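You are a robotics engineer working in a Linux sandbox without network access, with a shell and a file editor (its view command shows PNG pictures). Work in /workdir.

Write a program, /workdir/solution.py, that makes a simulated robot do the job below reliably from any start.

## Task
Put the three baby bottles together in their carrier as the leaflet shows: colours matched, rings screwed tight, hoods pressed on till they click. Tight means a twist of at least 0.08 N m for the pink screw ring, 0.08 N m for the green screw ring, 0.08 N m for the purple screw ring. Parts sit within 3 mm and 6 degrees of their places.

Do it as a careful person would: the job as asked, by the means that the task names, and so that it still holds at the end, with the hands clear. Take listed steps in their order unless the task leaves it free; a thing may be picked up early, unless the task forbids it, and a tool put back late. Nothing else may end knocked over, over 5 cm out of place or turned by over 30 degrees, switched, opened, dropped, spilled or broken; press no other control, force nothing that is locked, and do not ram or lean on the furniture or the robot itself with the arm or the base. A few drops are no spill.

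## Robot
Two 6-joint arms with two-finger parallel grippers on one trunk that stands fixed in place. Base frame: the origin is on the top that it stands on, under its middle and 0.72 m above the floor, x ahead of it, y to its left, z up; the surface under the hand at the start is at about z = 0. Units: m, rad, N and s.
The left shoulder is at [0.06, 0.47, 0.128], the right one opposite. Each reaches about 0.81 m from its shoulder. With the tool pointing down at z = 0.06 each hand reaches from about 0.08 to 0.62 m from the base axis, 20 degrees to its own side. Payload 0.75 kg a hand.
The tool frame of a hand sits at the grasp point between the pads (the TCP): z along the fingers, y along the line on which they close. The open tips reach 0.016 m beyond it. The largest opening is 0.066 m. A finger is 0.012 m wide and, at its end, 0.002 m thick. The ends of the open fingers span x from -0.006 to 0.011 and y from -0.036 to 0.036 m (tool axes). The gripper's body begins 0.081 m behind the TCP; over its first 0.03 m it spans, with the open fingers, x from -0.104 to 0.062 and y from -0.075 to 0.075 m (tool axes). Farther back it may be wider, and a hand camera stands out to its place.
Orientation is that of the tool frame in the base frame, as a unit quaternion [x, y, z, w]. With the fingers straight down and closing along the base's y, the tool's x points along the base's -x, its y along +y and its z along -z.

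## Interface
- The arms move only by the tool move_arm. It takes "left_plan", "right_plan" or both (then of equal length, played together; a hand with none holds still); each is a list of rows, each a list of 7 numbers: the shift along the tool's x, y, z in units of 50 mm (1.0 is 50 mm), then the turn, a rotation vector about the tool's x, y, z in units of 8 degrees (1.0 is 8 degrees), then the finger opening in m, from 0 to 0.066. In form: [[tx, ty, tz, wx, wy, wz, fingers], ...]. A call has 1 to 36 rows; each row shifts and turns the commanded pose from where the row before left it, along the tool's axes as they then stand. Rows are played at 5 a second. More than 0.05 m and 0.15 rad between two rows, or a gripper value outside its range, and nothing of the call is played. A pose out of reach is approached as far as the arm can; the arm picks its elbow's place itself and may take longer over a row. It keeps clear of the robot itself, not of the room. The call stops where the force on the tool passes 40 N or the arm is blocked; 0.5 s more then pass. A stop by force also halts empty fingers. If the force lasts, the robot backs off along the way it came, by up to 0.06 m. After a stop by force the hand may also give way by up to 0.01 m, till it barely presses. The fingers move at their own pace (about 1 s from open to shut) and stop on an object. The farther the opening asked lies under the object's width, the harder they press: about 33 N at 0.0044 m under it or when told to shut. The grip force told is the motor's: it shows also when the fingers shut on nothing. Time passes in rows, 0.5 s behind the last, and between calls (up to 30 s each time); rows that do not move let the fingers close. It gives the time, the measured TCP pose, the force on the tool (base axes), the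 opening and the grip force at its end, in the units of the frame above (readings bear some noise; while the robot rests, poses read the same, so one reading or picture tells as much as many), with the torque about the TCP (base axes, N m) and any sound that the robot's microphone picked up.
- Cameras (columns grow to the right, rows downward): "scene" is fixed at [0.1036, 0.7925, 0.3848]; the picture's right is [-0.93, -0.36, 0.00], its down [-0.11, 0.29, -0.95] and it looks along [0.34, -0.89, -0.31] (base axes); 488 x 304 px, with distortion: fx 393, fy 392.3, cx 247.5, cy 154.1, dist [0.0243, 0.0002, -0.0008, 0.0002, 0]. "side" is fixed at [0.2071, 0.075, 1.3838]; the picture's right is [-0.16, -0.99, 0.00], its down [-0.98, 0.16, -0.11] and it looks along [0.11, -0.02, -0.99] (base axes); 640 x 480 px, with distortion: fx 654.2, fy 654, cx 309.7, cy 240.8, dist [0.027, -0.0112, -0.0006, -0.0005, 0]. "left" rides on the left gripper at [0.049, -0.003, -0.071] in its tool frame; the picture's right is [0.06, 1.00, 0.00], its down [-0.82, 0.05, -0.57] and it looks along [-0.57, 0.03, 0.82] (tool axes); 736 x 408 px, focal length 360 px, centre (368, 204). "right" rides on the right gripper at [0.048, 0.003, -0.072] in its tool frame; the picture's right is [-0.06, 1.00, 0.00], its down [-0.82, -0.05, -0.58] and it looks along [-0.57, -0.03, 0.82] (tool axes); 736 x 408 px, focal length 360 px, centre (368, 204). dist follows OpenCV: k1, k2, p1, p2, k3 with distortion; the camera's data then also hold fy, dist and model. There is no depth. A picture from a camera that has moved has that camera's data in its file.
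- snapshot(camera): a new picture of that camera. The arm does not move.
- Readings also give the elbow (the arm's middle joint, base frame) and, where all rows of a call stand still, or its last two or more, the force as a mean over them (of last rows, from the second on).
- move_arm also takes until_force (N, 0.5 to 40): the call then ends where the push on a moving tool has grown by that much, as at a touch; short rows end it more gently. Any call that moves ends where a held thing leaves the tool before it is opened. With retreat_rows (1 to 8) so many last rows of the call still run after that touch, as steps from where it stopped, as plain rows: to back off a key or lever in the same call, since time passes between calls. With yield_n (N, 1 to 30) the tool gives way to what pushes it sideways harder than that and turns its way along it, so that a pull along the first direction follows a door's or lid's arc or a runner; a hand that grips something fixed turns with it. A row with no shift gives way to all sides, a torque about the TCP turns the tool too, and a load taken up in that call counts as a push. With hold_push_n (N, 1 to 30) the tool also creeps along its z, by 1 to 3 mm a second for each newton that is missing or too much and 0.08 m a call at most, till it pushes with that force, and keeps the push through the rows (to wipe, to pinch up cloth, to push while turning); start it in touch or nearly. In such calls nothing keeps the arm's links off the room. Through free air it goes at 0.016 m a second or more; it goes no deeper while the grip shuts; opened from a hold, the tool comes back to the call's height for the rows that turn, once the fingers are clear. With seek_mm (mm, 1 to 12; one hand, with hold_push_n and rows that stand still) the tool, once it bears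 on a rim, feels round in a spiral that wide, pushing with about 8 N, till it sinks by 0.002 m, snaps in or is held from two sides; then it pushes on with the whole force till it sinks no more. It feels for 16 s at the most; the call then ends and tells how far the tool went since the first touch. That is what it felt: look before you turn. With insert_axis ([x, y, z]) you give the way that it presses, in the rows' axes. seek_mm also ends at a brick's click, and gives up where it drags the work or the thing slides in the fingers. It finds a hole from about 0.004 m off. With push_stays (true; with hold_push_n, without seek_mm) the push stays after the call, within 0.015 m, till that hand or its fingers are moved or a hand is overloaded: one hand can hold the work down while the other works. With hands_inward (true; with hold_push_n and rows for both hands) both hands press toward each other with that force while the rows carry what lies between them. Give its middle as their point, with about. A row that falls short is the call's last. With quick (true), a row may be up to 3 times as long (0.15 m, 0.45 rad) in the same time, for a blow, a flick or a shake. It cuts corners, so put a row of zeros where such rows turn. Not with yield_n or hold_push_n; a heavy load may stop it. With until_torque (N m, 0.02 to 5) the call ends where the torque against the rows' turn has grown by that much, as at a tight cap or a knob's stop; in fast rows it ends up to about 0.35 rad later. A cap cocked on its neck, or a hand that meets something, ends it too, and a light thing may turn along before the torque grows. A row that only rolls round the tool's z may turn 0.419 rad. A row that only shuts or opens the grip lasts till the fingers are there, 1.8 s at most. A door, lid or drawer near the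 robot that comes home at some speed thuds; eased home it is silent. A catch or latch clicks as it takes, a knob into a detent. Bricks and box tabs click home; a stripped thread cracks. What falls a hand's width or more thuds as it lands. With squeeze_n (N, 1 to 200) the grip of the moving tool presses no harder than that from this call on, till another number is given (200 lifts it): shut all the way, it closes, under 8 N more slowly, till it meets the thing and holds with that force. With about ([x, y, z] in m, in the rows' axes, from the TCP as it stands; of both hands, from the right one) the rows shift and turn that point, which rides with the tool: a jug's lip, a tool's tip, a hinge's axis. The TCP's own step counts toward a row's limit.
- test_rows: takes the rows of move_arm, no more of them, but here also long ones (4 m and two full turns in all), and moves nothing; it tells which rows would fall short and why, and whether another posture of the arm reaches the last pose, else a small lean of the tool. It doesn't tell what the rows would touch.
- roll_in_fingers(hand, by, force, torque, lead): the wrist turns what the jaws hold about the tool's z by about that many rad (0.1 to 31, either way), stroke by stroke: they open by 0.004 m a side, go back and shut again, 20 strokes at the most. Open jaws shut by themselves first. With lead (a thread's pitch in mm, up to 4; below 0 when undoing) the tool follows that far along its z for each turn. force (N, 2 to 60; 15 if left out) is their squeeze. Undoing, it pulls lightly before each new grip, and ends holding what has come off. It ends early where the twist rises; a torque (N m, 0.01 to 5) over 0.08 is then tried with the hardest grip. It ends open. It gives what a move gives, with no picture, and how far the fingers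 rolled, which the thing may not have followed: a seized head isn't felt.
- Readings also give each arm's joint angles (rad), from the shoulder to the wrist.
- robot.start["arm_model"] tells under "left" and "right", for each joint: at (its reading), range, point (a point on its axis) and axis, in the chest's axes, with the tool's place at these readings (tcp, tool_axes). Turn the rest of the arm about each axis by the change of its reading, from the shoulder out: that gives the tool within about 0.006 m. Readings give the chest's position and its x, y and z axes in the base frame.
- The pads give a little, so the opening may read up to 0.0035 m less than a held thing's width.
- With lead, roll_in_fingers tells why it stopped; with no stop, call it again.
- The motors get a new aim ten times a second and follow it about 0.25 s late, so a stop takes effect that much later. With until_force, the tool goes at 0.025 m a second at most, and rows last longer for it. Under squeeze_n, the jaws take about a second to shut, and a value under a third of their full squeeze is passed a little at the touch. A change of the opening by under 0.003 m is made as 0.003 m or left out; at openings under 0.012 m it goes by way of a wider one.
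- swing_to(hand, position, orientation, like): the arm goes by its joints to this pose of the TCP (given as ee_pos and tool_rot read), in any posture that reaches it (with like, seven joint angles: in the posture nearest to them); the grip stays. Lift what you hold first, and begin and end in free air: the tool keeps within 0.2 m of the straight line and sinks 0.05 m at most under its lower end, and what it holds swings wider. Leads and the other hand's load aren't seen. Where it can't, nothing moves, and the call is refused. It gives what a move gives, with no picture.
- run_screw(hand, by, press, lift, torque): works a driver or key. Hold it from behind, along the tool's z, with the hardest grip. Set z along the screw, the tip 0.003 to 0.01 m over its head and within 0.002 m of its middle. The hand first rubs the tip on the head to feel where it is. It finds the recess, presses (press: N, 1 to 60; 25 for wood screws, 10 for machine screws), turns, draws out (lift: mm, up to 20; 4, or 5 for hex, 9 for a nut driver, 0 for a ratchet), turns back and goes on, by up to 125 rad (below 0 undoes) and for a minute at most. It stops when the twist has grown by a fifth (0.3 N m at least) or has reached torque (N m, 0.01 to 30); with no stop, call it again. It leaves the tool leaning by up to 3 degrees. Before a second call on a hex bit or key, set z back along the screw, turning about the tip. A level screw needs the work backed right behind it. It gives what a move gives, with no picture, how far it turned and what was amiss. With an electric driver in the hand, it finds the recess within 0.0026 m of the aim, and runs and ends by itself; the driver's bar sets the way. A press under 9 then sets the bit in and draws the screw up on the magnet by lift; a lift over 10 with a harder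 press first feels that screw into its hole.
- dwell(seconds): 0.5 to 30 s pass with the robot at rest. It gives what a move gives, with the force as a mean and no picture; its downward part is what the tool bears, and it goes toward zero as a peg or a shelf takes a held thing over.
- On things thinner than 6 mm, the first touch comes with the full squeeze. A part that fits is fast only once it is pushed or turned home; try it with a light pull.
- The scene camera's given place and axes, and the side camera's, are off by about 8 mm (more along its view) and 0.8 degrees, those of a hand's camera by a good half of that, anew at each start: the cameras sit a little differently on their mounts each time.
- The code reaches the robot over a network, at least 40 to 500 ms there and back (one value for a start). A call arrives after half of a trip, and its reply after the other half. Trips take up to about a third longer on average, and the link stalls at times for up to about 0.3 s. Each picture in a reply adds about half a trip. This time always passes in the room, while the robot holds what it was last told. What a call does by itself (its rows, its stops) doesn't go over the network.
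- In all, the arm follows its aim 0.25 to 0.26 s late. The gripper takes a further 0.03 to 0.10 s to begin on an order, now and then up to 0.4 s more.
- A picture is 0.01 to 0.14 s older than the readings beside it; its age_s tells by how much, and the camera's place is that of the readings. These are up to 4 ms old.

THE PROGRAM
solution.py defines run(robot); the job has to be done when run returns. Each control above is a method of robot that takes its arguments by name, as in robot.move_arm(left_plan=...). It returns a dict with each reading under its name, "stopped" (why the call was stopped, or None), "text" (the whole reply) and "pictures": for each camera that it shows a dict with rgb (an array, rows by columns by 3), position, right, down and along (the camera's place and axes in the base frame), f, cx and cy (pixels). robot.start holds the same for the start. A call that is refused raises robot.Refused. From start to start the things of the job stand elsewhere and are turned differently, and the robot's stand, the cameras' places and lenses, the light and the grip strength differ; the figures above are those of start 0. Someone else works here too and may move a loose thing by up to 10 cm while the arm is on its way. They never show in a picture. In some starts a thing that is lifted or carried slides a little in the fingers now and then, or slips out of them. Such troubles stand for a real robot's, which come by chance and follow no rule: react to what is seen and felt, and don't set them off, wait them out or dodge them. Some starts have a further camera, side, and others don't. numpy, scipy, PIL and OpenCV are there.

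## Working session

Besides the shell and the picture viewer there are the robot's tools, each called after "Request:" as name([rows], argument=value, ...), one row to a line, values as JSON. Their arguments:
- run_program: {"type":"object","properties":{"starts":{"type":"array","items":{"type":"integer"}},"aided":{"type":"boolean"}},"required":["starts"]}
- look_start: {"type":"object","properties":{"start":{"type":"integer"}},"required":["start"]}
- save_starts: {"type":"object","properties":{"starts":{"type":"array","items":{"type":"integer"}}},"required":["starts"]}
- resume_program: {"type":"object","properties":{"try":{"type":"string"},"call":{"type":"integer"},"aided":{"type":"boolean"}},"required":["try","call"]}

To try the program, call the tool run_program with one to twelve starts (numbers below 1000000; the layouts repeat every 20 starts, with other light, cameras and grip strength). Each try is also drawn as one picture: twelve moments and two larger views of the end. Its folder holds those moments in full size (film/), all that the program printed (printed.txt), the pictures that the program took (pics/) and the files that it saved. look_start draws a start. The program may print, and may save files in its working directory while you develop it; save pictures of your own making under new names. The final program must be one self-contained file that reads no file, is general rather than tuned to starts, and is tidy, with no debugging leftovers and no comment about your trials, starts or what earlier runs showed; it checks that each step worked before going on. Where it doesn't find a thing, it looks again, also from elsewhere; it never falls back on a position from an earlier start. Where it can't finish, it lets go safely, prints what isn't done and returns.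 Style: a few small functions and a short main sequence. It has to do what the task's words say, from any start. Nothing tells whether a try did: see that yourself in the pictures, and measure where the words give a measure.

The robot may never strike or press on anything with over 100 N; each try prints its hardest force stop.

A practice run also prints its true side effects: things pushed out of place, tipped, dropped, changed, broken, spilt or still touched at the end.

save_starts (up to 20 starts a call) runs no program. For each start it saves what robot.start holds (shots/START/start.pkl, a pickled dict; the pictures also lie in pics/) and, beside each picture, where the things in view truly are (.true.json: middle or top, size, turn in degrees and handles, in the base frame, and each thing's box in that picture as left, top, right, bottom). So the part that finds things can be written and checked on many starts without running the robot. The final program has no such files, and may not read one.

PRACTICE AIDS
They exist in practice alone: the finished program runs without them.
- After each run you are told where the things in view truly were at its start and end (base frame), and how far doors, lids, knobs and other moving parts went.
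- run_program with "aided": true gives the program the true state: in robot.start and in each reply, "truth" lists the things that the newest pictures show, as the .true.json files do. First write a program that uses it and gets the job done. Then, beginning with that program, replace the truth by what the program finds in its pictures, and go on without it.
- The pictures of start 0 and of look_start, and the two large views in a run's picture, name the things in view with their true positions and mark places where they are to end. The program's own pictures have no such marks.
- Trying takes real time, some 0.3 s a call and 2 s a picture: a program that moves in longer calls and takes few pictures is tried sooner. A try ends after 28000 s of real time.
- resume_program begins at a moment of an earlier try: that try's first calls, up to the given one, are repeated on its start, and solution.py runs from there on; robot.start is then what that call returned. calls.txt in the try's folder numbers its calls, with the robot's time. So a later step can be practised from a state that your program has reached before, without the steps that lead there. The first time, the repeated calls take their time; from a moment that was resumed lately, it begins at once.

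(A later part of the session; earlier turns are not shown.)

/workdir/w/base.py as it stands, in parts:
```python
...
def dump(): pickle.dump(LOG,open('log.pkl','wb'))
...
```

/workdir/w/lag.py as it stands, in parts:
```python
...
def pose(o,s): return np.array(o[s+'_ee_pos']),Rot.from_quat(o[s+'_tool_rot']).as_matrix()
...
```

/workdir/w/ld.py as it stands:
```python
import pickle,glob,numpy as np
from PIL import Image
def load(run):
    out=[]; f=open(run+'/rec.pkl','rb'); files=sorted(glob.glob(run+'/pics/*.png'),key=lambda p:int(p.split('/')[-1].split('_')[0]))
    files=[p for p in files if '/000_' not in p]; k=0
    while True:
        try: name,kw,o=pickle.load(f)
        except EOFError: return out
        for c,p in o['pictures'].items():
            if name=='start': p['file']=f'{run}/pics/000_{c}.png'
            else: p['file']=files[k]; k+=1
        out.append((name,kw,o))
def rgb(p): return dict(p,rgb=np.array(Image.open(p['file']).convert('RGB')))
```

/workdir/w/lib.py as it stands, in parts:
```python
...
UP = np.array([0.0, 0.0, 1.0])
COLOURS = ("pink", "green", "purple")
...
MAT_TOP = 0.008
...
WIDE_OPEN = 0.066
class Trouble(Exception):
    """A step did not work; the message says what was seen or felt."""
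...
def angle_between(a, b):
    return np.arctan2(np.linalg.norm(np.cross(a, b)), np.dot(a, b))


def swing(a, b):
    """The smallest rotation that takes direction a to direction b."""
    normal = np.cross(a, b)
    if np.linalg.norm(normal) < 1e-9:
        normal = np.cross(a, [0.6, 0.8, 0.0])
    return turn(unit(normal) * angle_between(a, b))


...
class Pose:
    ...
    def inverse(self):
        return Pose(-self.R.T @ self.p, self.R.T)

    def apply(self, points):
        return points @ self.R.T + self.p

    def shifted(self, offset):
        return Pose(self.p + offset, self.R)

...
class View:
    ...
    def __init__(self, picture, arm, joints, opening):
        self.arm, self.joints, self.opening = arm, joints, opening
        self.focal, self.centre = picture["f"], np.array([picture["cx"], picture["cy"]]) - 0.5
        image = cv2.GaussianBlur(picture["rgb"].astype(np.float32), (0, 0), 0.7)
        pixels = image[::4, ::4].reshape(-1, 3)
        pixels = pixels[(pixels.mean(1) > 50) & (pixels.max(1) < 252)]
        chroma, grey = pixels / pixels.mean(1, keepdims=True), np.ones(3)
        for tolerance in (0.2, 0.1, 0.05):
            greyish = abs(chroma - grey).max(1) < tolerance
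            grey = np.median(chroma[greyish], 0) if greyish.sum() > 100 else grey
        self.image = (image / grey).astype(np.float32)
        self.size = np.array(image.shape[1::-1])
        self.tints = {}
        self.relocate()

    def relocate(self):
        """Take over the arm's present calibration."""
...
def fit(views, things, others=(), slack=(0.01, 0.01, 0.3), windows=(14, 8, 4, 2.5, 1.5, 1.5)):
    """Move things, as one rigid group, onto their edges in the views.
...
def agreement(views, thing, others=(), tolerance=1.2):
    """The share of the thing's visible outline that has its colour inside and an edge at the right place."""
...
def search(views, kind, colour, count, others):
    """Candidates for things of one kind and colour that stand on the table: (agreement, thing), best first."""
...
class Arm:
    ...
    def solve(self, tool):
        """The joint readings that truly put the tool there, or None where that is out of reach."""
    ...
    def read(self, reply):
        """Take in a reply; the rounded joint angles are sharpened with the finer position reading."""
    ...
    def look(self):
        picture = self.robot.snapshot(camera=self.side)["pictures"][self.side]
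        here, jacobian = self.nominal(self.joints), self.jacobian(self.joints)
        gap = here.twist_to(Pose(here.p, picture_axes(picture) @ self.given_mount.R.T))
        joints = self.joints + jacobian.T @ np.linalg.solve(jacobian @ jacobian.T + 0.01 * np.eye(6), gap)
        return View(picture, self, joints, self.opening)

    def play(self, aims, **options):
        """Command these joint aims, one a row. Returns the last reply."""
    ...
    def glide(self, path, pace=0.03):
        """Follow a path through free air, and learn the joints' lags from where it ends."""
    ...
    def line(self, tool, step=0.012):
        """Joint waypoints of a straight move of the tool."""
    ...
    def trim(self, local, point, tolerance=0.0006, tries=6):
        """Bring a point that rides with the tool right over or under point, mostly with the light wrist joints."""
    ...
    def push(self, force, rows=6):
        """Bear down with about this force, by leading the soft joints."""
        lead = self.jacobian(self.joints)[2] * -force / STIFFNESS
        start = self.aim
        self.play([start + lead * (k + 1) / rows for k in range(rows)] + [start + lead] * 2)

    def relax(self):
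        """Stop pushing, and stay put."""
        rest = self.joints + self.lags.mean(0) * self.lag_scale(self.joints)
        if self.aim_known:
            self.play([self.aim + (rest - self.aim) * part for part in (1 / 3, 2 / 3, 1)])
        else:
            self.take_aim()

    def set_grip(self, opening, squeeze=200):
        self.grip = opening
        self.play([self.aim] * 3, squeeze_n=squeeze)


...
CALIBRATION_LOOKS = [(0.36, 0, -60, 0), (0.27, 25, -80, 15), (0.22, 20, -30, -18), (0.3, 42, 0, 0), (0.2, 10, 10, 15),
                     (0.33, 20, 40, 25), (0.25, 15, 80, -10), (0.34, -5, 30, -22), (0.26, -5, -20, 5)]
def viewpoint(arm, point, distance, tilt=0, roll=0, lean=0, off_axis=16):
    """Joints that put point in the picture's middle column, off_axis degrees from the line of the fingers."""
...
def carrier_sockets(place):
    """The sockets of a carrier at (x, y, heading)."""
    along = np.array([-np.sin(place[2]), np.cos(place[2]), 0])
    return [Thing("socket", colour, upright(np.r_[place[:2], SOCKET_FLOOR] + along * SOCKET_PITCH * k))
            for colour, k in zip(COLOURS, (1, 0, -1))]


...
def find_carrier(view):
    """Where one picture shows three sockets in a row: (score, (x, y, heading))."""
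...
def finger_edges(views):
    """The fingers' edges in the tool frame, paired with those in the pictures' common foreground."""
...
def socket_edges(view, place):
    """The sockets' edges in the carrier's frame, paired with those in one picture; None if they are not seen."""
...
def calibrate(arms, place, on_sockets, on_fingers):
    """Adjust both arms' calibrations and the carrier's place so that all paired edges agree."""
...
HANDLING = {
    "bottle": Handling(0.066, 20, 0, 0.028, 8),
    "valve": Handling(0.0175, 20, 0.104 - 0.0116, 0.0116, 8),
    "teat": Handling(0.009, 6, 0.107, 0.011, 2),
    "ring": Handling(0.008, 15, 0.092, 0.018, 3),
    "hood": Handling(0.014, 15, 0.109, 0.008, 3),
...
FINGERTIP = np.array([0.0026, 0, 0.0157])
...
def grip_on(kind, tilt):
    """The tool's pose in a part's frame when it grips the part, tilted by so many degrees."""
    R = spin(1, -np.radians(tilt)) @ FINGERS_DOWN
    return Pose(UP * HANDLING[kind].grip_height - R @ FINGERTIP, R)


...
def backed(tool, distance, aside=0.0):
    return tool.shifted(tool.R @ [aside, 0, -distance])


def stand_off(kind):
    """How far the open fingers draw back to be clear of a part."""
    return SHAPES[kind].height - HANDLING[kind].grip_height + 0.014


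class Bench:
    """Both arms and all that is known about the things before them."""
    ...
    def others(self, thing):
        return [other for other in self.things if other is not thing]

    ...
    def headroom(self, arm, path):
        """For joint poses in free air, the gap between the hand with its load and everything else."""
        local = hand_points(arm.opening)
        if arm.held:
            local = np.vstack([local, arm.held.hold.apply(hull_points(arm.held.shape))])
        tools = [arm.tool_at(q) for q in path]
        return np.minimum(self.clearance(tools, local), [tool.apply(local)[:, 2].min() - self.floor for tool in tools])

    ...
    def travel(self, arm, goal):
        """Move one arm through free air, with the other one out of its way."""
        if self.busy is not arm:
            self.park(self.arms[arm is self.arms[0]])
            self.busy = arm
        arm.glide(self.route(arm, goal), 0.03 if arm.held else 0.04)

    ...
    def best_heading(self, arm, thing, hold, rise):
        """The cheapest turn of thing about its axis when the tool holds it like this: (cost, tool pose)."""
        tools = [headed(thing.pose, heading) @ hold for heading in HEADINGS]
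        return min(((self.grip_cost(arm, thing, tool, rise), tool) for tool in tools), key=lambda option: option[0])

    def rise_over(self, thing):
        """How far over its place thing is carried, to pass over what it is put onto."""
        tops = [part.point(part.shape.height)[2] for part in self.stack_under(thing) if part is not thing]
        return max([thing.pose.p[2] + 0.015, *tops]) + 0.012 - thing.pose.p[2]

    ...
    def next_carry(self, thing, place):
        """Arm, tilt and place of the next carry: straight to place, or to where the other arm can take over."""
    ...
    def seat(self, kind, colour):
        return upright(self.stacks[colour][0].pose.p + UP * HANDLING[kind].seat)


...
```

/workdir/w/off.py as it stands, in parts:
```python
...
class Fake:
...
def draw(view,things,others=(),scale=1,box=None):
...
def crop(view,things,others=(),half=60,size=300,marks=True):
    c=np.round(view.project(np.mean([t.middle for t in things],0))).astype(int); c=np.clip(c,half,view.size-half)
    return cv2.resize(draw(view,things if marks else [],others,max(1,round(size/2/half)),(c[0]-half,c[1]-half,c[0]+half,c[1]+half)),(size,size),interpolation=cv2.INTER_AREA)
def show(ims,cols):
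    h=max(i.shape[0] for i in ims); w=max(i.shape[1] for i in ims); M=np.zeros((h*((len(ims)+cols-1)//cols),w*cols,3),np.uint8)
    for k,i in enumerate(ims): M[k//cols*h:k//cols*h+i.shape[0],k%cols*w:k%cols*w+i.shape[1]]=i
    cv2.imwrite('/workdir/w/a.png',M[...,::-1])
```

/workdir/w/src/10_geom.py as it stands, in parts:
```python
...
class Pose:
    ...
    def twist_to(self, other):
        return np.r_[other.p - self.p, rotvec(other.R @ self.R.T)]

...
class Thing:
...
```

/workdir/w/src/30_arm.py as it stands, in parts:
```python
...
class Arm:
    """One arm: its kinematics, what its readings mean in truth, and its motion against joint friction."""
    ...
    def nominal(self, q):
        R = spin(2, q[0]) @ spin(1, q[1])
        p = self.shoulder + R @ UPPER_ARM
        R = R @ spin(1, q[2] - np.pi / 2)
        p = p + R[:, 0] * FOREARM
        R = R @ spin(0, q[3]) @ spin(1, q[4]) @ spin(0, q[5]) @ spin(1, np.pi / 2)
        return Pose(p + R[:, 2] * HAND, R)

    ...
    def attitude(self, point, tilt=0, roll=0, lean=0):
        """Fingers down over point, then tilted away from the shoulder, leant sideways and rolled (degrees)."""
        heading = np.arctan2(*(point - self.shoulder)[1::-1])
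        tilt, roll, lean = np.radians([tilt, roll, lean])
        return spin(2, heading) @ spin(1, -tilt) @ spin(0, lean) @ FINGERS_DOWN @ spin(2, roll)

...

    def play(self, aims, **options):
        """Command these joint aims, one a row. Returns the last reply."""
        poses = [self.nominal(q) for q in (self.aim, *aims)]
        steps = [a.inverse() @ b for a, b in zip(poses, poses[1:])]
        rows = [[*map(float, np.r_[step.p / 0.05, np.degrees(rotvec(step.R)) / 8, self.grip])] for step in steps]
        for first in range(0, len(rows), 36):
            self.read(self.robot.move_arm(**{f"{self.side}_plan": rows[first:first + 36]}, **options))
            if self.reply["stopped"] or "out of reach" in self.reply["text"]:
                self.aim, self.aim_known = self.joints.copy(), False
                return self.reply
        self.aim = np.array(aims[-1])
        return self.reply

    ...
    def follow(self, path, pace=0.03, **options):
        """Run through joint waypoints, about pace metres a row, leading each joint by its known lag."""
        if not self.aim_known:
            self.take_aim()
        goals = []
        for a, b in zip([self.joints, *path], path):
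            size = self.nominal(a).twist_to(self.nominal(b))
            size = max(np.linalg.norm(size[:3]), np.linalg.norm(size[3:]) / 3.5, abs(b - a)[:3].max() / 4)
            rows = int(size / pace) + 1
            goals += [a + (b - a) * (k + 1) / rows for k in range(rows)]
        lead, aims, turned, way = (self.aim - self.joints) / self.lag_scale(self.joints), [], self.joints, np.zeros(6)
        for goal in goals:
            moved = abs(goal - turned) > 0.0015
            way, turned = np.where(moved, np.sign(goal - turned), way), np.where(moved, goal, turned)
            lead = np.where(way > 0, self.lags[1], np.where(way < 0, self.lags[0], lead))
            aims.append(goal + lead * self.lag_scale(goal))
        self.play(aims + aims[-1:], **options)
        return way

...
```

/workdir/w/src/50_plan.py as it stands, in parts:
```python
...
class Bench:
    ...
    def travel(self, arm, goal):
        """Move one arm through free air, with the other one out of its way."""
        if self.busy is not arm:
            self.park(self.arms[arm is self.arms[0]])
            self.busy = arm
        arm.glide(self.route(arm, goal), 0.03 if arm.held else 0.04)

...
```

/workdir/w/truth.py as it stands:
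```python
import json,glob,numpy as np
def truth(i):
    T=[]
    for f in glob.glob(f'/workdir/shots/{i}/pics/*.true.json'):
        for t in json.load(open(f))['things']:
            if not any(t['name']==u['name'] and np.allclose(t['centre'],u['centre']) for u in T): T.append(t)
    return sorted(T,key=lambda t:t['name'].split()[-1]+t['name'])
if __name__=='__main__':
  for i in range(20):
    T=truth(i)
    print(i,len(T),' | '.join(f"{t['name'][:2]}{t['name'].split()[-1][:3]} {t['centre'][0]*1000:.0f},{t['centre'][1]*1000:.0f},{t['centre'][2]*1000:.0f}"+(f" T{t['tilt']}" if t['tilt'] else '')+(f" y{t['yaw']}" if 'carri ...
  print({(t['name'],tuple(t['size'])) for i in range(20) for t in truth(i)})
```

```bash
cd /workdir/w
cat > build.sh <<'E'
#!/bin/bash
# dev build: src + recorder + given experiment file ; no argument: final build
cd /workdir
if [ -z "$1" ]; then cat w/src/*.py | grep -v '# dbg$' > solution.py; else (cat w/src/*.py w/rec.py; cat "$@") > solution.py; fi
cat w/src/*.py | grep -v '# dbg$' > w/lib.py
python3 -m py_compile solution.py
E
cat > rec.py <<'E'

import pickle as _pk, builtins as _b, time, re, traceback
np.set_printoptions(precision=2, suppress=True, linewidth=200)
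_N=[0]
class _Rec:
    def __init__(s,robot):
        s._r=robot; s.Refused=robot.Refused; s.start=robot.start; s._f=open('rec.pkl','wb'); s._put('start',{},robot.start)
    def _put(s,name,kw,o):
        o=dict(o); o['pictures']={c:{k:v for k,v in p.items() if k!='rgb'} for c,p in o.get('pictures',{}).items()}
        _pk.dump((name,kw,o),s._f); s._f.flush()
        extra=[l for l in o.get('text','').split('\n') if not re.match(r'(time_s|left[_ ]|right[_ ]|chest)',l)]
        if name not in ('start','snapshot') and extra: print('   TEXT',name,' | '.join(extra)[:400])
    def __getattr__(s,name):
        fn=getattr(s._r,name)
        def call(**kw):
            o=fn(**kw); _N[0]+=1; s._put(name,kw,o); return o
        return call
_LOGF=open('log.txt','w'); _STF=open('state.pkl','wb')
def print(*a,**k): _b.print(f'[{_N[0]}]',*a,file=_LOGF,flush=True,**k)
def mm(v): return (np.array(v)*1000).round(1)
def deg(a,b=UP): return round(float(np.degrees(angle_between(a,b))),1)
def tup(t): return (t.kind,t.colour,t.pose.p,t.pose.R,None if t.hold is None else (t.hold.p,t.hold.R))
def keep(tag,bench,thing=None,views=()):
    _pk.dump(dict(tag=tag,call=_N[0],thing=thing and tup(thing),loose=[tup(t) for t in bench.loose],stacks={c:[tup(t) for t in s] for c,s in bench.stacks.items()},carrier=bench.carrier,
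      arms=[dict(calibration=a.calibration,lags=a.lags,aim=a.aim,aim_known=a.aim_known,grip=a.grip,given=(a.given_mount.p,a.given_mount.R),shoulder=a.shoulder,held=a.held and tup(a.held)) for a in bench.arms],busy=bench.busy and bench.busy.side,views=[v.call for v in views]),_STF); _STF.flush()
E
python3 - <<'E'
s=open('src/20_vision.py').read()
s=s.replace("        self.tints = {}\n","        self.tints = {}\n        self.call = _N[0]  # dbg\n")
open('src/20_vision.py','w').write(s)
E
cat > src/60_skills.py <<'E'

# ---------------------------------------------------------------- finding things

PARTS = [(kind, colour) for kind in ("bottle", "ring", "hood") for colour in COLOURS] + [("valve", "blue"), ("teat", "amber")] * 3
SURVEY_SPOTS = [(0.08, 0.25), (-0.03, 0.3), (-0.19, 0.27), (-0.19, 0.05)]  # ahead of the carrier and toward the arm


def look_from(bench, arm, point, *viewing):
    """A list with the picture of point from that viewpoint; empty if the arm cannot get there."""
    q = viewpoint(arm, point, *viewing)
    if q is None or bench.headroom(arm, [q])[0] < 0.005:
        return []
    bench.travel(arm, q)
    return [arm.look()]


def learn_arms(bench):
    """Find the carrier, and calibrate both arms on it. Returns the pictures taken."""
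    for arm, aside in itertools.product(bench.arms, (0, 0.12, -0.12)):
        views = look_from(bench, arm, np.array([0.38, aside, 0.03]), 0.42, 20, 0, 0, 20)
        score, place = find_carrier(views[0]) if views else (0, None)
        if score > 0.4:
            break
    else:
        raise Trouble("the carrier is not to be seen")
    bench.carrier = place
    around = []
    for arm in bench.arms:
        side = np.sign(arm.shoulder[1])
        for distance, tilt, roll, lean in CALIBRATION_LOOKS:
            views += look_from(bench, arm, np.r_[place[:2], 0.04], distance, tilt, roll * side, lean * side)
        around += look_around(bench, arm)
    on_fingers = [finger_edges([view for view in views + around if view.arm is arm]) for arm in bench.arms]
    for _ in range(2):
        on_sockets = [match for match in (socket_edges(view, place) for view in views) if match]
        place, residual = calibrate(bench.arms, place, on_sockets, on_fingers)
        for view in views + around:
            view.relocate()
    print("calibrated", len(views), len(on_sockets), residual, mm(place), [mm(a.calibration) for a in bench.arms])  # dbg
    if residual > 1 or min(sum(match[0].arm is arm for match in on_sockets) for arm in bench.arms) < 4:
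        raise Trouble("the pictures of the carrier do not agree")
    bench.carrier = place
    bench.stacks = {socket.colour: [socket] for socket in carrier_sockets(place)}
    return views + around


def look_around(bench, arm, roll=0):
    side = np.sign(arm.shoulder[1])
    return [view for ahead, aside in SURVEY_SPOTS
            for view in look_from(bench, arm, np.r_[bench.carrier[:2] + [ahead, side * aside], 0.02], 0.38, -12, roll, 0, 24)]


def take_stock(bench, views):
    """List the loose parts anew from these pictures. Returns those that should be there but were not seen."""
    placed = [part for stack in bench.stacks.values() for part in stack]
    wanted = list(PARTS)
    for part in placed:
        if part.kind != "socket":
            wanted.remove((part.kind, part.colour))
    candidates = [candidate for part in sorted(set(wanted)) for candidate in search(views, *part, wanted.count(part), placed)]
    bench.loose = []
    for score, thing in sorted(candidates, key=lambda candidate: -candidate[0]):
        apart = all(np.linalg.norm((thing.middle - other.middle)[:2]) > 0.03 for other in bench.things)
        if score > 0.6 and apart and (thing.kind, thing.colour) in wanted:
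            wanted.remove((thing.kind, thing.colour))
            bench.loose.append(thing)
            print("found", thing.name, round(score, 2), mm(thing.middle), deg(thing.pose.axis))  # dbg
    bench.floor = MAT_TOP
    keep("stock", bench, None, views)  # dbg
    return wanted


def look_again(bench):
    return take_stock(bench, [view for arm in bench.arms for view in look_around(bench, arm)])


def look_closely(bench, arm, tool):
    """A picture from this tool pose, as a list; empty if the hand does not fit there."""
    q = arm.solve(tool)
    if q is None or bench.headroom(arm, [q])[0] < 0.004:
        return []
    bench.travel(arm, q)
    return [arm.look()]


def side_look(bench, arm, tool):
    """A picture that shows what lies before the fingers at tool more from the side."""
    for back, aside in ((0.03, 0.06), (0.06, 0.06), (0.06, 0.03), (0.08, 0)):
        views = look_closely(bench, arm, backed(tool, back, aside))
        if views:
            return views
    return []


def locate(bench, thing, views, slack=(0.006, 0.004, 0.2)):
    """Refit thing to the pictures; whether they show it there."""
    before = thing.pose
    fit(views, [thing], bench.others(thing), slack)
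    score = agreement(views, thing, bench.others(thing), 2)
    print("  locate", thing.name, round(score, 2), mm(thing.pose.p), "moved", mm(thing.pose.p - before.p), deg(thing.pose.axis))  # dbg
    keep("locate", bench, thing, views)  # dbg
    if score < 0.55:
        thing.pose = before
    return score >= 0.55


# ---------------------------------------------------------------- picking and placing

def check_hold(bench, arm):
    """Measure how the held thing sits in the fingers."""
    thing, view = arm.held, arm.look()
    thing.pose = view.tool @ thing.hold
    fit([view], [thing], (), (0.003, 0.003, 0.1), (20, 14, 8, 4, 2.5, 1.5, 1.5))
    score = agreement([view], thing, (), 2.5)
    hold = view.tool.inverse() @ thing.pose
    print("  hold", thing.name, round(score, 2), mm(arm.opening), mm(hold.p - thing.hold.p), deg(hold.axis, thing.hold.axis))  # dbg
    keep("hold", bench, thing, [view])  # dbg
    if score < 0.4:
        raise Trouble(f"the {thing.name} is not in the {arm.side} hand")
    thing.hold = hold


def pick(bench, arm, thing, tilt):
    grip = grip_on(thing.kind, tilt)
    rise = bench.rise_over(thing)
    tool = bench.best_heading(arm, thing, grip, rise)[1]
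    turned = thing.pose.R.T @ tool.R
    views = side_look(bench, arm, backed(tool, stand_off(thing.kind)))
    if views and locate(bench, thing, views):
        tool = bench.best_heading(arm, thing, grip, rise)[1]
        views += look_closely(bench, arm, backed(tool, stand_off(thing.kind)))
    if not (views and locate(bench, thing, views)):
        raise Trouble(f"the {thing.name} is not where it was")
    part = tool @ grip.inverse()
    thing.pose = Pose(thing.pose.p, swing(part.axis, thing.pose.axis) @ part.R)
    tool = thing.pose @ grip
    arm.glide(arm.line(backed(tool, 0.005)), 0.015)
    arm.glide(arm.line(tool), 0.01)
    arm.trim(FINGERTIP, tool.apply(FINGERTIP), 0.0008)
    print("  at grip", mm(tool.inverse().apply(arm.tool.apply(FINGERTIP)) - FINGERTIP), deg(tool.axis, arm.tool.axis))  # dbg
    thing.hold = arm.tool.inverse() @ thing.pose
    thing.hold.p[1] = 0
    arm.set_grip(0, HANDLING[thing.kind].squeeze)
    print("  gripped", mm(arm.opening), arm.reply[f"{arm.side}_grip_force"])  # dbg
    arm.held = thing
    bench.loose.remove(thing)
    arm.glide(arm.line(arm.tool.shifted(UP * rise)), 0.015)
    check_hold(bench, arm)


def carried_to(arm, tool, foot):
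    """The pose nearest to tool in which the held thing stands upright with its foot there."""
    part = tool @ arm.held.hold
    return Pose(foot, swing(part.axis, UP) @ part.R) @ arm.held.hold.inverse()


def put(bench, arm, place, mouth, force):
    thing = arm.held
    thing.pose = place
    rise = bench.rise_over(thing)
    cost, tool = bench.best_heading(arm, thing, thing.hold.inverse(), rise)
    bench.travel(arm, arm.solve(tool.shifted(UP * rise)))
    check_hold(bench, arm)
    for height in (mouth + 0.006, mouth + 0.002):
        arm.glide(arm.line(carried_to(arm, tool, place.p + UP * height)), 0.012)
    arm.trim(thing.hold.p, place.p)
    print("  over mouth", mm(arm.tool.apply(thing.hold.p) - place.p), deg((arm.tool @ thing.hold).axis))  # dbg
    descend(arm, arm.tool.apply(thing.hold.p)[2] - place.p[2])
    print("  down", mm(arm.tool.apply(thing.hold.p) - place.p), deg((arm.tool @ thing.hold).axis), arm.reply[f"{arm.side}_contact_force"])  # dbg
    for k in range(2):
        arm.push(force / 2, 3)
        print("  pushed", mm(arm.tool.apply(thing.hold.p) - place.p), deg((arm.tool @ thing.hold).axis), arm.reply[f"{arm.side}_contact_force"])  # dbg
    arm.relax()
    thing.pose = arm.tool @ thing.hold
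    print("  relaxed", mm(thing.pose.p - place.p), deg(thing.pose.axis), arm.reply[f"{arm.side}_contact_force"])  # dbg
    return let_go(bench, arm, thing)


def descend(arm, depth, pace=0.004):
    """Lower the aim straight down, keeping the joints' present leads."""
    lead = arm.aim - arm.joints
    arm.play([q + lead for q in arm.line(arm.tool.shifted(-UP * depth), pace)] + [arm.line(arm.tool.shifted(-UP * depth))[-1] + lead])


def let_go(bench, arm, thing):
    """Open the fingers, draw back and look at thing."""
    arm.set_grip(WIDE_OPEN)
    arm.held = thing.hold = None
    bench.loose.append(thing)
    tool = backed(arm.tool, stand_off(thing.kind))
    arm.glide(arm.line(tool), 0.015)
    views = [arm.look()] + side_look(bench, arm, tool)
    return locate(bench, thing, views, (0.003, 0.004, 0.1))


def fit_part(bench, thing, colour):
    place, handling = bench.seat(thing.kind, colour), HANDLING[thing.kind]
    for _ in range(3):
        cost, arm, tilt, goal = bench.next_carry(thing, place)
        print("CARRY", thing.name, "to", colour, arm.side, tilt, round(cost, 1), "direct" if goal is place else mm(goal.p))  # dbg
        pick(bench, arm, thing, tilt)
        put(bench, arm, goal, *((handling.mouth, handling.push) if goal is place else (0, 2)))
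        if goal is place:
            print("  PLACED", mm(thing.pose.p - place.p), deg(thing.pose.axis))  # dbg
            bench.loose.remove(thing)
            bench.stacks[colour].append(thing)
            return
E
cat > x1.py <<'E'

def run(robot):
    robot=_Rec(robot); bench=Bench(robot)
    try:
        print(take_stock(bench,learn_arms(bench)))
        for kind in ('bottle','valve','teat'):
            for colour in COLOURS[::-1]:
                place=bench.seat(kind,colour)
                thing=min((t for t in bench.loose if t.kind==kind and t.colour in (colour,'blue','amber')),key=lambda t:np.linalg.norm(t.pose.p-place.p))
                keep('step',bench); fit_part(bench,thing,colour)
        keep('step',bench)
    except Exception: print(traceback.format_exc())
E
./build.sh w/x1.py
```

```text
(no output)
```

Request:
run_program(starts=[0])

```text
start 0: the program ran to its end; ended at 1 s after 2 calls; force stops 0; side effects: none; picture: runs/007_start0/film.png
truly, at the start (base frame, m): pink baby bottle middle [0.378, 0.329, 0.06], turned 96.0 degrees; air valve middle [0.29, 0.102, 0.021], turned -95.0 degrees; rubber teat middle [0.188, -0.073, 0.025], turned 162.0 degrees; green baby bottle middle [0.508, 0.31, 0.06], turned -66.0 degrees; air valve middle [0.134, 0.166, 0.013], turned -31.0 degrees; rubber teat middle [0.175, 0.008, 0.021], turned -76.0 degrees; purple baby bottle middle [0.381, 0.196, 0.06], turned 102.0 degrees; air valve middle [0.22, 0.273, 0.021], turned -133.0 degrees; rubber teat middle [0.221, 0.103, 0.029], turned 169.0 degrees; pink screw ring middle [0.5, -0.215, 0.02], turned -94.0 degrees; pink bottle hood middle [0.479, -0.33, 0.031], turned -77.0 degrees; green screw ring middle [0.4, -0.215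, 0.02], turned -92.0 degrees; green bottle hood middle [0.389, -0.331, 0.031], turned -48.0 degrees; purple screw ring middle [0.298, -0.266, 0.02], turned -25.0 degrees; purple bottle hood middle [0.189, -0.183, 0.028], turned -33.0 degrees; bottle carrier middle [0.385, -0.01, 0.026], turned -90.0 degrees
truly, at the end (base frame, m): pink baby bottle middle [0.378, 0.329, 0.06], turned 96.0 degrees; air valve middle [0.29, 0.102, 0.021], turned -95.0 degrees; rubber teat middle [0.188, -0.073, 0.025], turned 162.0 degrees; green baby bottle middle [0.508, 0.31, 0.06], turned -66.0 degrees; air valve middle [0.134, 0.166, 0.013], turned -31.0 degrees; rubber teat middle [0.175, 0.008, 0.021], turned -76.0 degrees; purple baby bottle middle [0.381, 0.196, 0.06], turned 102.0 degrees; air valve middle [0.22, 0.273, 0.021], turned -133.0 degrees; rubber teat middle [0.221, 0.103, 0.029], turned 169.0 degrees; pink screw ring middle [0.5, -0.215, 0.02], turned -94.0 degrees; pink bottle hood middle [0.479, -0.33, 0.031], turned -77.0 degrees; green screw ring middle [0.4, -0.215, 0.02], turned -92.0 degrees; green bottle hood middle [0.389, -0.331, 0.031], turned -48.0 degrees; purple screw ring middle [0.298, -0.266, 0.02], turned -25.0 degrees; purple bottle hood middle [0.189, -0.183, 0.028], turned -33.0 degrees; bottle carrier middle [0.385, -0.01, 0.026], turned -90.0 degrees
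```

```bash
cd /workdir; cat runs/007_start0/log.txt
```

```text
[1] Traceback (most recent call last):
  File "solution.py", line 1181, in run
    print(take_stock(bench,learn_arms(bench)))
                           ~~~~~~~~~~^^^^^^^
  File "solution.py", line 964, in learn_arms
    views = look_from(bench, arm, np.array([0.38, aside, 0.03]), 0.42, 20, 0, 0, 20)
  File "solution.py", line 957, in look_from
    bench.travel(arm, q)
    ~~~~~~~~~~~~^^^^^^^^
  File "solution.py", line 875, in travel
    self.park(self.arms[arm is self.arms[0]])
    ~~~~~~~~~^^^^^^^^^^^^^^^^^^^^^^^^^^^^^^^^
  File "solution.py", line 870, in park
    arm.glide(self.route(arm, arm.solve(Pose(point, arm.attitude(point)))), 0.04)
    ~~~~~~~~~^^^^^^^^^^^^^^^^^^^^^^^^^^^^^^^^^^^^^^^^^^^^^^^^^^^^^^^^^^^^^^^^^^^^
  File "solution.py", line 574, in glide
    way = self.follow(path, pace)
  File "solution.py", line 569, in follow
    self.play(aims + aims[-1:], **options)
    ~~~~~~~~~^^^^^^^^^^^^^^^^^^^^^^^^^^^^^
  File "solution.py", line 533, in play
    self.read(self.robot.move_arm(**{f"{self.side}_plan": rows[first:first + 36]}, **options))
              ~~~~~~~~~~~~~~~~~~~^^^^^^^^^^^^^^^^^^^^^^^^^^^^^^^^^^^^^^^^^^^^^^^^^^^^^^^^^^^^
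  File "solution.py", line 1167, in call
    o=fn(**kw); _N[0]+=1; s._put(name,kw,o); return o
    return self._answer()
           ~~~~~~~~~~~~^^
Refused: row 1 steps farther than a row can; nothing moved
```

```bash
cd /workdir/w; python3 - <<'E'
s=open('src/30_arm.py').read()
old=s[s.index("        poses = [self.nominal(q) for q in (self.aim, *aims)]"):s.index("        steps = [a.inverse()")]
s=s.replace(old,'''        poses = [self.nominal(self.aim)]
        for a, b in zip([self.aim, *aims], aims):
            count = int(self.span(a, b) / 0.04) + 1
            poses += [self.nominal(a + (b - a) * (k + 1) / count) for k in range(count)]
''')
s=s.replace('''    def play(self''','''    def span(self, a, b):
        """The size of the move between two joint poses, with turns counted as lengths."""
        twist = self.nominal(a).twist_to(self.nominal(b))
        return max(np.linalg.norm(twist[:3]), np.linalg.norm(twist[3:]) / 3.5, abs(b - a).max() / 4)

    def play(self''')
old=s[s.index("            size = self.nominal(a).twist_to"):s.index("            goals += [a")]
s=s.replace(old,"            rows = int(self.span(a, b) / pace) + 1\n")
open('src/30_arm.py','w').write(s)
s=open('src/50_plan.py').read()
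s=s.replace("arm.attitude(point)))), 0.04)","arm.attitude(point)))), 0.035)").replace("0.03 if arm.held else 0.04","0.025 if arm.held else 0.035")
open('src/50_plan.py','w').write(s)
E
./build.sh w/x1.py
```

```text
(no output)
```

Request:
run_program(starts=[0])

```text
start 0: the program ran to its end; ended at 282 s after 200 calls; force stops 0; side effects: fb valve is still touched; picture: runs/008_start0/film.png
truly, at the start (base frame, m): pink baby bottle middle [0.378, 0.329, 0.06], turned 96.0 degrees; air valve middle [0.29, 0.102, 0.021], turned -95.0 degrees; rubber teat middle [0.188, -0.073, 0.025], turned 162.0 degrees; green baby bottle middle [0.508, 0.31, 0.06], turned -66.0 degrees; air valve middle [0.134, 0.166, 0.013], turned -31.0 degrees; rubber teat middle [0.175, 0.008, 0.021], turned -76.0 degrees; purple baby bottle middle [0.381, 0.196, 0.06], turned 102.0 degrees; air valve middle [0.22, 0.273, 0.021], turned -133.0 degrees; rubber teat middle [0.221, 0.103, 0.029], turned 169.0 degrees; pink screw ring middle [0.5, -0.215, 0.02], turned -94.0 degrees; pink bottle hood middle [0.479, -0.33, 0.031], turned -77.0 degrees; green screw ring middle [0.4, -0.215, 0.02], turned -92.0 degrees; green bottle hood middle [0.389, -0.331, 0.031], turned -48.0 degrees; purple screw ring middle [0.298, -0.266, 0.02], turned -25.0 degrees; purple bottle hood middle [0.189, -0.183, 0.028], turned -33.0 degrees; bottle carrier middle [0.385, -0.01, 0.026], turned -90.0 degrees
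truly, at the end (base frame, m): pink baby bottle middle [0.692, 0.46, 0.026], turned 36.0 degrees; air valve middle [0.384, -0.098, 0.122], turned 55.0 degrees; rubber teat middle [0.188, -0.073, 0.025], turned 162.0 degrees; green baby bottle middle [0.385, -0.011, 0.068], turned -110.0 degrees; air valve middle [0.135, 0.165, 0.04], turned -31.0 degrees; rubber teat middle [0.175, 0.008, 0.021], turned -76.0 degrees; purple baby bottle middle [0.384, -0.099, 0.068], turned 72.0 degrees; air valve middle [0.22, 0.273, 0.021], turned -133.0 degrees; rubber teat middle [0.221, 0.103, 0.029], turned 169.0 degrees; pink screw ring middle [0.5, -0.215, 0.02], turned -94.0 degrees; pink bottle hood middle [0.479, -0.33, 0.031], turned -77.0 degrees; green screw ring middle [0.4, -0.215, 0.02], turned -92.0 degrees; green bottle hood middle [0.389, -0.331, 0.031], turned -48.0 degrees; purple screw ring middle [0.298, -0.266, 0.02], turned -25.0 degrees; purple bottle hood middle [0.189, -0.183, 0.028], turned -33.0 degrees; bottle carrier middle [0.385, -0.01, 0.026], turned -90.0 degrees
```

```bash
cd /workdir; cut -c1-220 runs/008_start0/log.txt
```

```text
[58] calibrated 19 19 0.31377552342817644 [ 385.   -12.3 6277.2] [array([  3.5,   6.9,  -1.5, -34.5, -36.7, -39.4,  -2.7,   1.9,   1.7,  -4.4,   2.1,  -3.5,   5.2,  -7.5,  -0.3,   2.7,  -3.6]), array([-19.2,  -2.4,  -6.3
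[58] found blue valve 0.93 [135.3 165.3  14. ] 0.2
[58] found purple bottle 0.93 [382.6 193.9  59.9] 0.4
[58] found pink ring 0.92 [ 498.3 -217.1   19.5] 2.1
[58] found green hood 0.91 [ 387.5 -333.3   31.3] 2.0
[58] found pink hood 0.91 [ 477.8 -332.8   30.5] 3.4
[58] found amber teat 0.9 [175.5   6.9  21.1] 0.7
[58] found green ring 0.89 [ 398.6 -216.4   19.5] 1.8
[58] found purple hood 0.87 [ 187.3 -183.4   30.1] 14.5
[58] found green bottle 0.86 [510.6 307.   58.7] 0.0
[58] found amber teat 0.85 [188.2 -73.8  25.6] 15.0
[58] found purple ring 0.84 [ 296.1 -267.    20.2] 0.9
[58] found blue valve 0.84 [222.1 271.5  20.8] 0.9
[58] found amber teat 0.83 [221.8 101.5  29.2] 0.3
[58] found blue valve 0.81 [290.8 100.1  20.9] 0.2
[58] found pink bottle 0.76 [380.2 326.3  60.5] 0.5
[58] []
[58] CARRY purple bottle to purple left 0 2.6 [295.  20.   8.]
[61]   locate purple bottle 0.85 [382.7 193.5   8.1] moved [ 0.4 -0.2  0.2] 0.4
[63]   locate purple bottle 0.91 [382.7 193.4   8.3] moved [ 0.  -0.   0.2] 0.4
[66]   at grip [-0.4 -0.3  1.6] 0.1
[67]   gripped 51.0 17.5
[69]   hold purple bottle 0.91 51.0 [-0.3 -0.5 -0.1] 0.3
[71]   hold purple bottle 0.61 51.0 [-1.  -0.8  0.2] 0.7
[74]   over mouth [-0.4 -0.   1.1] 0.1
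[75]   down [-0.7  0.5  0.4] 0.2 [2.4, -3.0, 5.2]
[76]   pushed [-0.6  0.4  0.4] 0.2 [3.7, -6.9, 6.7]
[77]   pushed [-0.7  0.3  0.4] 0.2 [0.1, 1.7, 5.3]
[78]   relaxed [-1.6  1.4  1.2] 0.6 [-6.5, 12.1, -2.0]
[83]   locate purple bottle 0.91 [293.9  22.    8.2] moved [ 0.6  0.6 -1. ] 0.3
[83] CARRY purple bottle to purple right 0 0.1 direct
[86]   locate purple bottle 0.89 [293.8  22.8   8.5] moved [-0.1  0.8  0.3] 0.3
[88]   locate purple bottle 0.89 [293.6  22.1   9.8] moved [-0.2 -0.8  1.3] 0.3
[90]   at grip [0.5 0.5 4. ] 0.2
[91]   gripped 51.0 18.2
[93]   hold purple bottle 0.86 51.0 [-2.9 -0.1  1.2] 0.2
[95]   hold purple bottle 0.89 51.0 [-0.1 -0.3  0.1] 0.2
[103]   over mouth [ 0.2  1.1 24.8] 0.4
[104]   down [0.5 1.5 5.2] 0.3 [0.4, 0.8, 2.8]
[105]   pushed [ 0.2  0.1 -0.1] 0.2 [1.2, 0.8, 5.3]
[106]   pushed [-0.  -0.1 -0.1] 0.4 [-3.9, -5.8, 4.1]
[107]   relaxed [-0.2 -0.3  0. ] 0.4 [2.6, 2.6, -1.1]
[112]   locate purple bottle 0.8 [ 386.  -103.9   16.7] moved [ 1.7 -3.3  0.7] 2.2
[112]   PLACED [ 1.5 -3.6  0.7] 2.2
[112] CARRY green bottle to green left 12 0.5 direct
[115]   locate green bottle 0.87 [510.2 306.4   6.8] moved [-0.4 -0.6  0.1] 0.8
[117]   locate green bottle 0.82 [509.9 306.4   7.3] moved [-0.2 -0.   0.4] 0.6
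[119]   at grip [-0.6 -0.1  0.1] 0.1
[120]   gripped 50.5 17.9
[122]   hold green bottle 0.64 50.5 [-4.9  0.4  1.4] 3.0
[124]   hold green bottle 0.85 50.5 [ 4.  -0.1 -1.1] 2.5
[126]   over mouth [-0.2  0.2 26.5] 0.2
[127]   down [ 0.4 -0.6  6.3] 0.4 [7.5, -11.5, 1.4]
[128]   pushed [-0.8  1.1  4.9] 0.1 [3.1, -6.4, 2.4]
[129]   pushed [-1.9  2.9  3.5] 0.5 [1.7, -3.6, 3.4]
[130]   relaxed [-2.6  4.2  3.3] 0.8 [-3.3, 3.9, -2.3]
[135]   locate green bottle 0.77 [379.8  -3.9  18.4] moved [-2.6  4.2 -0.9] 5.1
[135]   PLACED [-5.2  8.4  2.4] 5.1
[135] CARRY pink bottle to pink left 0 0.1 direct
[137]   locate pink bottle 0.87 [380.2 326.4   8.7] moved [0.4 0.3 0.2] 0.5
[139]   locate pink bottle 0.91 [380.9 326.    8. ] moved [ 0.7 -0.4 -0.7] 0.4
[141]   at grip [-0.5  0.3 -1.6] 0.3
[142]   gripped 50.5 17.7
[144]   hold pink bottle 0.83 50.5 [-2.1 -0.6 -2. ] 0.8
[146]   hold pink bottle 0.72 50.5 [8.  1.1 0.6] 6.4
[150]   over mouth [-0.1 -0.3 30.1] 0.1
[151]   down [ 4.2 -6.  24.3] 2.7 [3.5, -3.2, 14.8]
[152]   pushed [ 3.6 -4.2 21.4] 2.4 [1.0, 1.3, 16.0]
[153]   pushed [ 3.2 -3.8 21. ] 2.3 [0.4, 1.5, 20.0]
[154]   relaxed [ 2.3 -2.7 20.7] 2.0 [-6.4, 7.4, -3.2]
[159]   locate pink bottle 0.16 [390.3  78.7  35.1] moved [ 2.4  5.8 -1.6] 6.7
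[159]   PLACED [ 2.3 -2.7 20.7] 2.0
[159] CARRY blue valve to purple right -16 1.7 direct
[163]   locate blue valve 0.9 [291.1 100.7   8.6] moved [0.4 0.6 0.2] 3.6
[165]   locate blue valve 0.9 [291.5 100.8   7.2] moved [ 0.3  0.1 -1.4] 3.9
[169]   at grip [0.  0.7 0.6] 0.5
[170]   gripped 12.7 18.1
[172]   hold blue valve 0.81 12.7 [-0.3  0.1 -0.4] 4.2
[175]   hold blue valve 0.84 12.7 [-0.  0.  0.] 0.1
[181]   over mouth [-0.5  0.2 12.3] 0.2
[182]   down [-0.1  0.8  2.5] 0.1 [13.4, 11.5, 2.1]
[183]   pushed [-0.4  0.6  0.7] 0.0 [0.2, 0.0, -0.8]
[184]   pushed [-0.2  0.8  0.5] 0.0 [-4.2, -4.6, 0.3]
[185]   relaxed [0.6 1.  3.8] 0.1 [-5.9, -6.1, -2.3]
[190]   locate blue valve 0.9 [ 384.6 -100.1  108.9] moved [-0.5 -0.9 -3.4] 1.3
[190]   PLACED [0.1 0.2 0.5] 1.3
[190] CARRY blue valve to green left 12 0.7 direct
[193]   locate blue valve 0.84 [135.3 164.7   1.1] moved [-0.1 -0.6 -0.4] 0.5
[195]   locate blue valve 0.87 [135.4 165.6   1.7] moved [0.1 0.8 0.6] 0.3
[197]   at grip [ 0.3 -0.5  0.4] 0.3
[198]   gripped 12.7 18.0
[200]   hold blue valve 0.79 12.7 [-3.1 -0.2  3.4] 6.9
[200] Traceback (most recent call last):
  File "solution.py", line 1192, in run
    keep('step',bench); fit_part(bench,thing,colour)
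                        ~~~~~~~~^^^^^^^^^^^^^^^^^^^^
  File "solution.py", line 1152, in fit_part
    put(bench, arm, goal, *((handling.mouth, handling.push) if goal is place else (0, 2)))
    ~~~^^^^^^^^^^^^^^^^^^^^^^^^^^^^^^^^^^^^^^^^^^^^^^^^^^^^^^^^^^^^^^^^^^^^^^^^^^^^^^^^^^^
  File "solution.py", line 1112, in put
    bench.travel(arm, arm.solve(tool.shifted(UP * rise)))
    ~~~~~~~~~~~~^^^^^^^^^^^^^^^^^^^^^^^^^^^^^^^^^^^^^^^^^
  File "solution.py", line 883, in travel
    arm.glide(self.route(arm, goal), 0.025 if arm.held else 0.035)
              ~~~~~~~~~~^^^^^^^^^^^
  File "solution.py", line 859, in route
    ends, end_gaps = np.array([arm.tool_at(q).p for q in (start, goal)]), self.headroom(arm, [start, goal])
                               ~~~~~~~~~~~^^^
  File "solution.py", line 477, in tool_at
    return self.foot(calibration) @ self.nominal(q + calibration[:6])
                                                 ~~^~~~~~~~~~~~~~~~~
TypeError: unsupported operand type(s) for +: 'NoneType' and 'float'
```

```bash
cd /workdir/w; cat >> off.py <<'E'
import pickle
def states(run):
    f=open(run+'/state.pkl','rb'); out=[]
    while True:
        try: out.append(pickle.load(f))
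        except EOFError: return out
def untup(t): return Thing(t[0],t[1],Pose(t[2],t[3]),None if t[4] is None else Pose(*t[4]))
class Run:
    def __init__(s,run):
        import glob
        s.dir=run if '/' in run else glob.glob(f'/workdir/runs/{run}')[0]; s.R=load(s.dir); s.S=states(s.dir); s.f=Fake(s.R[0][2]); s.arms=[Arm(s.f,'left'),Arm(s.f,'right')]
        for a,d in zip(s.arms,s.S[-1]['arms']): a.calibration=d['calibration'].copy(); a.given_mount=Pose(*d['given']); a.shoulder=d['shoulder']
    def view(s,call):
        name,kw,o=s.R[call]; a=s.arms[kw['camera']=='right']
        a.read(next(r[2] for r in s.R[call::-1] if r[0]!='snapshot')); s.f.next=o; v=a.look(); v.call=call; return v
    def case(s,st):
        th=untup(st['thing']) if st['thing'] else None
        oth=[untup(t) for t in st['loose']+[u for k in st['stacks'].values() for u in k] if th is None or not np.allclose(t[2],th.pose.p)]
        return th,[s.view(c) for c in st['views']],oth
    def at(s,call): return s.case([st for st in s.S if st['call']==call][-1])
def label(im,t): cv2.putText(im,str(t),(3,14),0,.5,(255,255,255),1); return im
E
cat > ov.py <<'E'
# ov.py RUN call call ... : overlays of kept states
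from off import *
r=Run(sys.argv[1]); ims=[]
for c in map(int,sys.argv[2:]):
    th,V,oth=r.at(c)
    for v in V: ims.append(label(draw(v,[th],oth,1,(150,0,590,408)),f'{c}:{v.call}'))
show(ims,4)
E
python3 ov.py 008_start0 69 71 93 95 122 124 144 146 172 200 112
```

```text
(no output)
```

View /workdir/w/a.png

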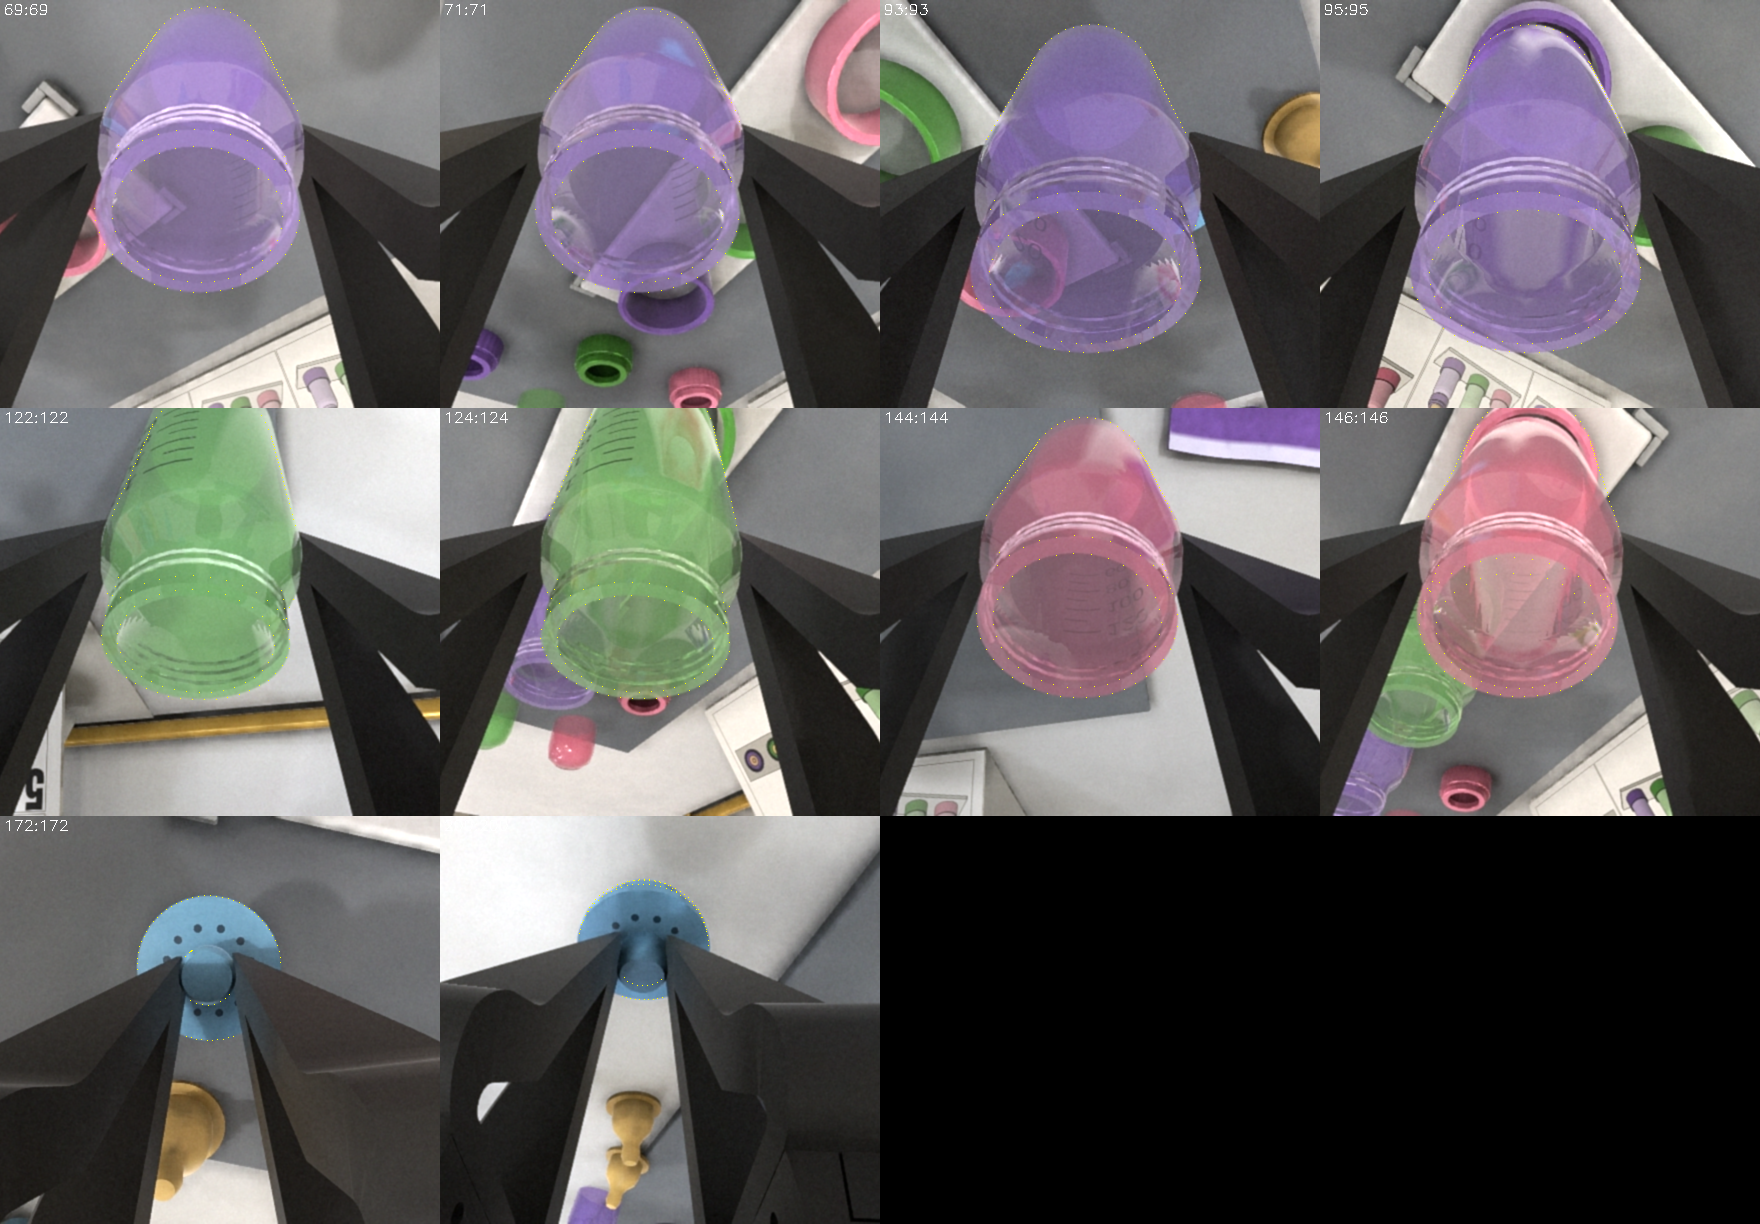

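```bash
cd /workdir/w; cat > t.py <<'E'
from off import *
r=Run('008_start0'); ims=[]
for c,k,half in ((69,0,150),(63,0,150),(112,1,150),(190,1,100),(195,0,70),(172,0,90)):
    th,V,oth=r.at(c); v=V[k]
    ims.append(crop(v,[th],oth,half,600))
show(ims,3)
E
python3 t.py
```

```text
Traceback (most recent call last):
  File "/workdir/w/t.py", line 4, in <module>
    th,V,oth=r.at(c); v=V[k]
                        ~^^^
IndexError: list index out of range
```

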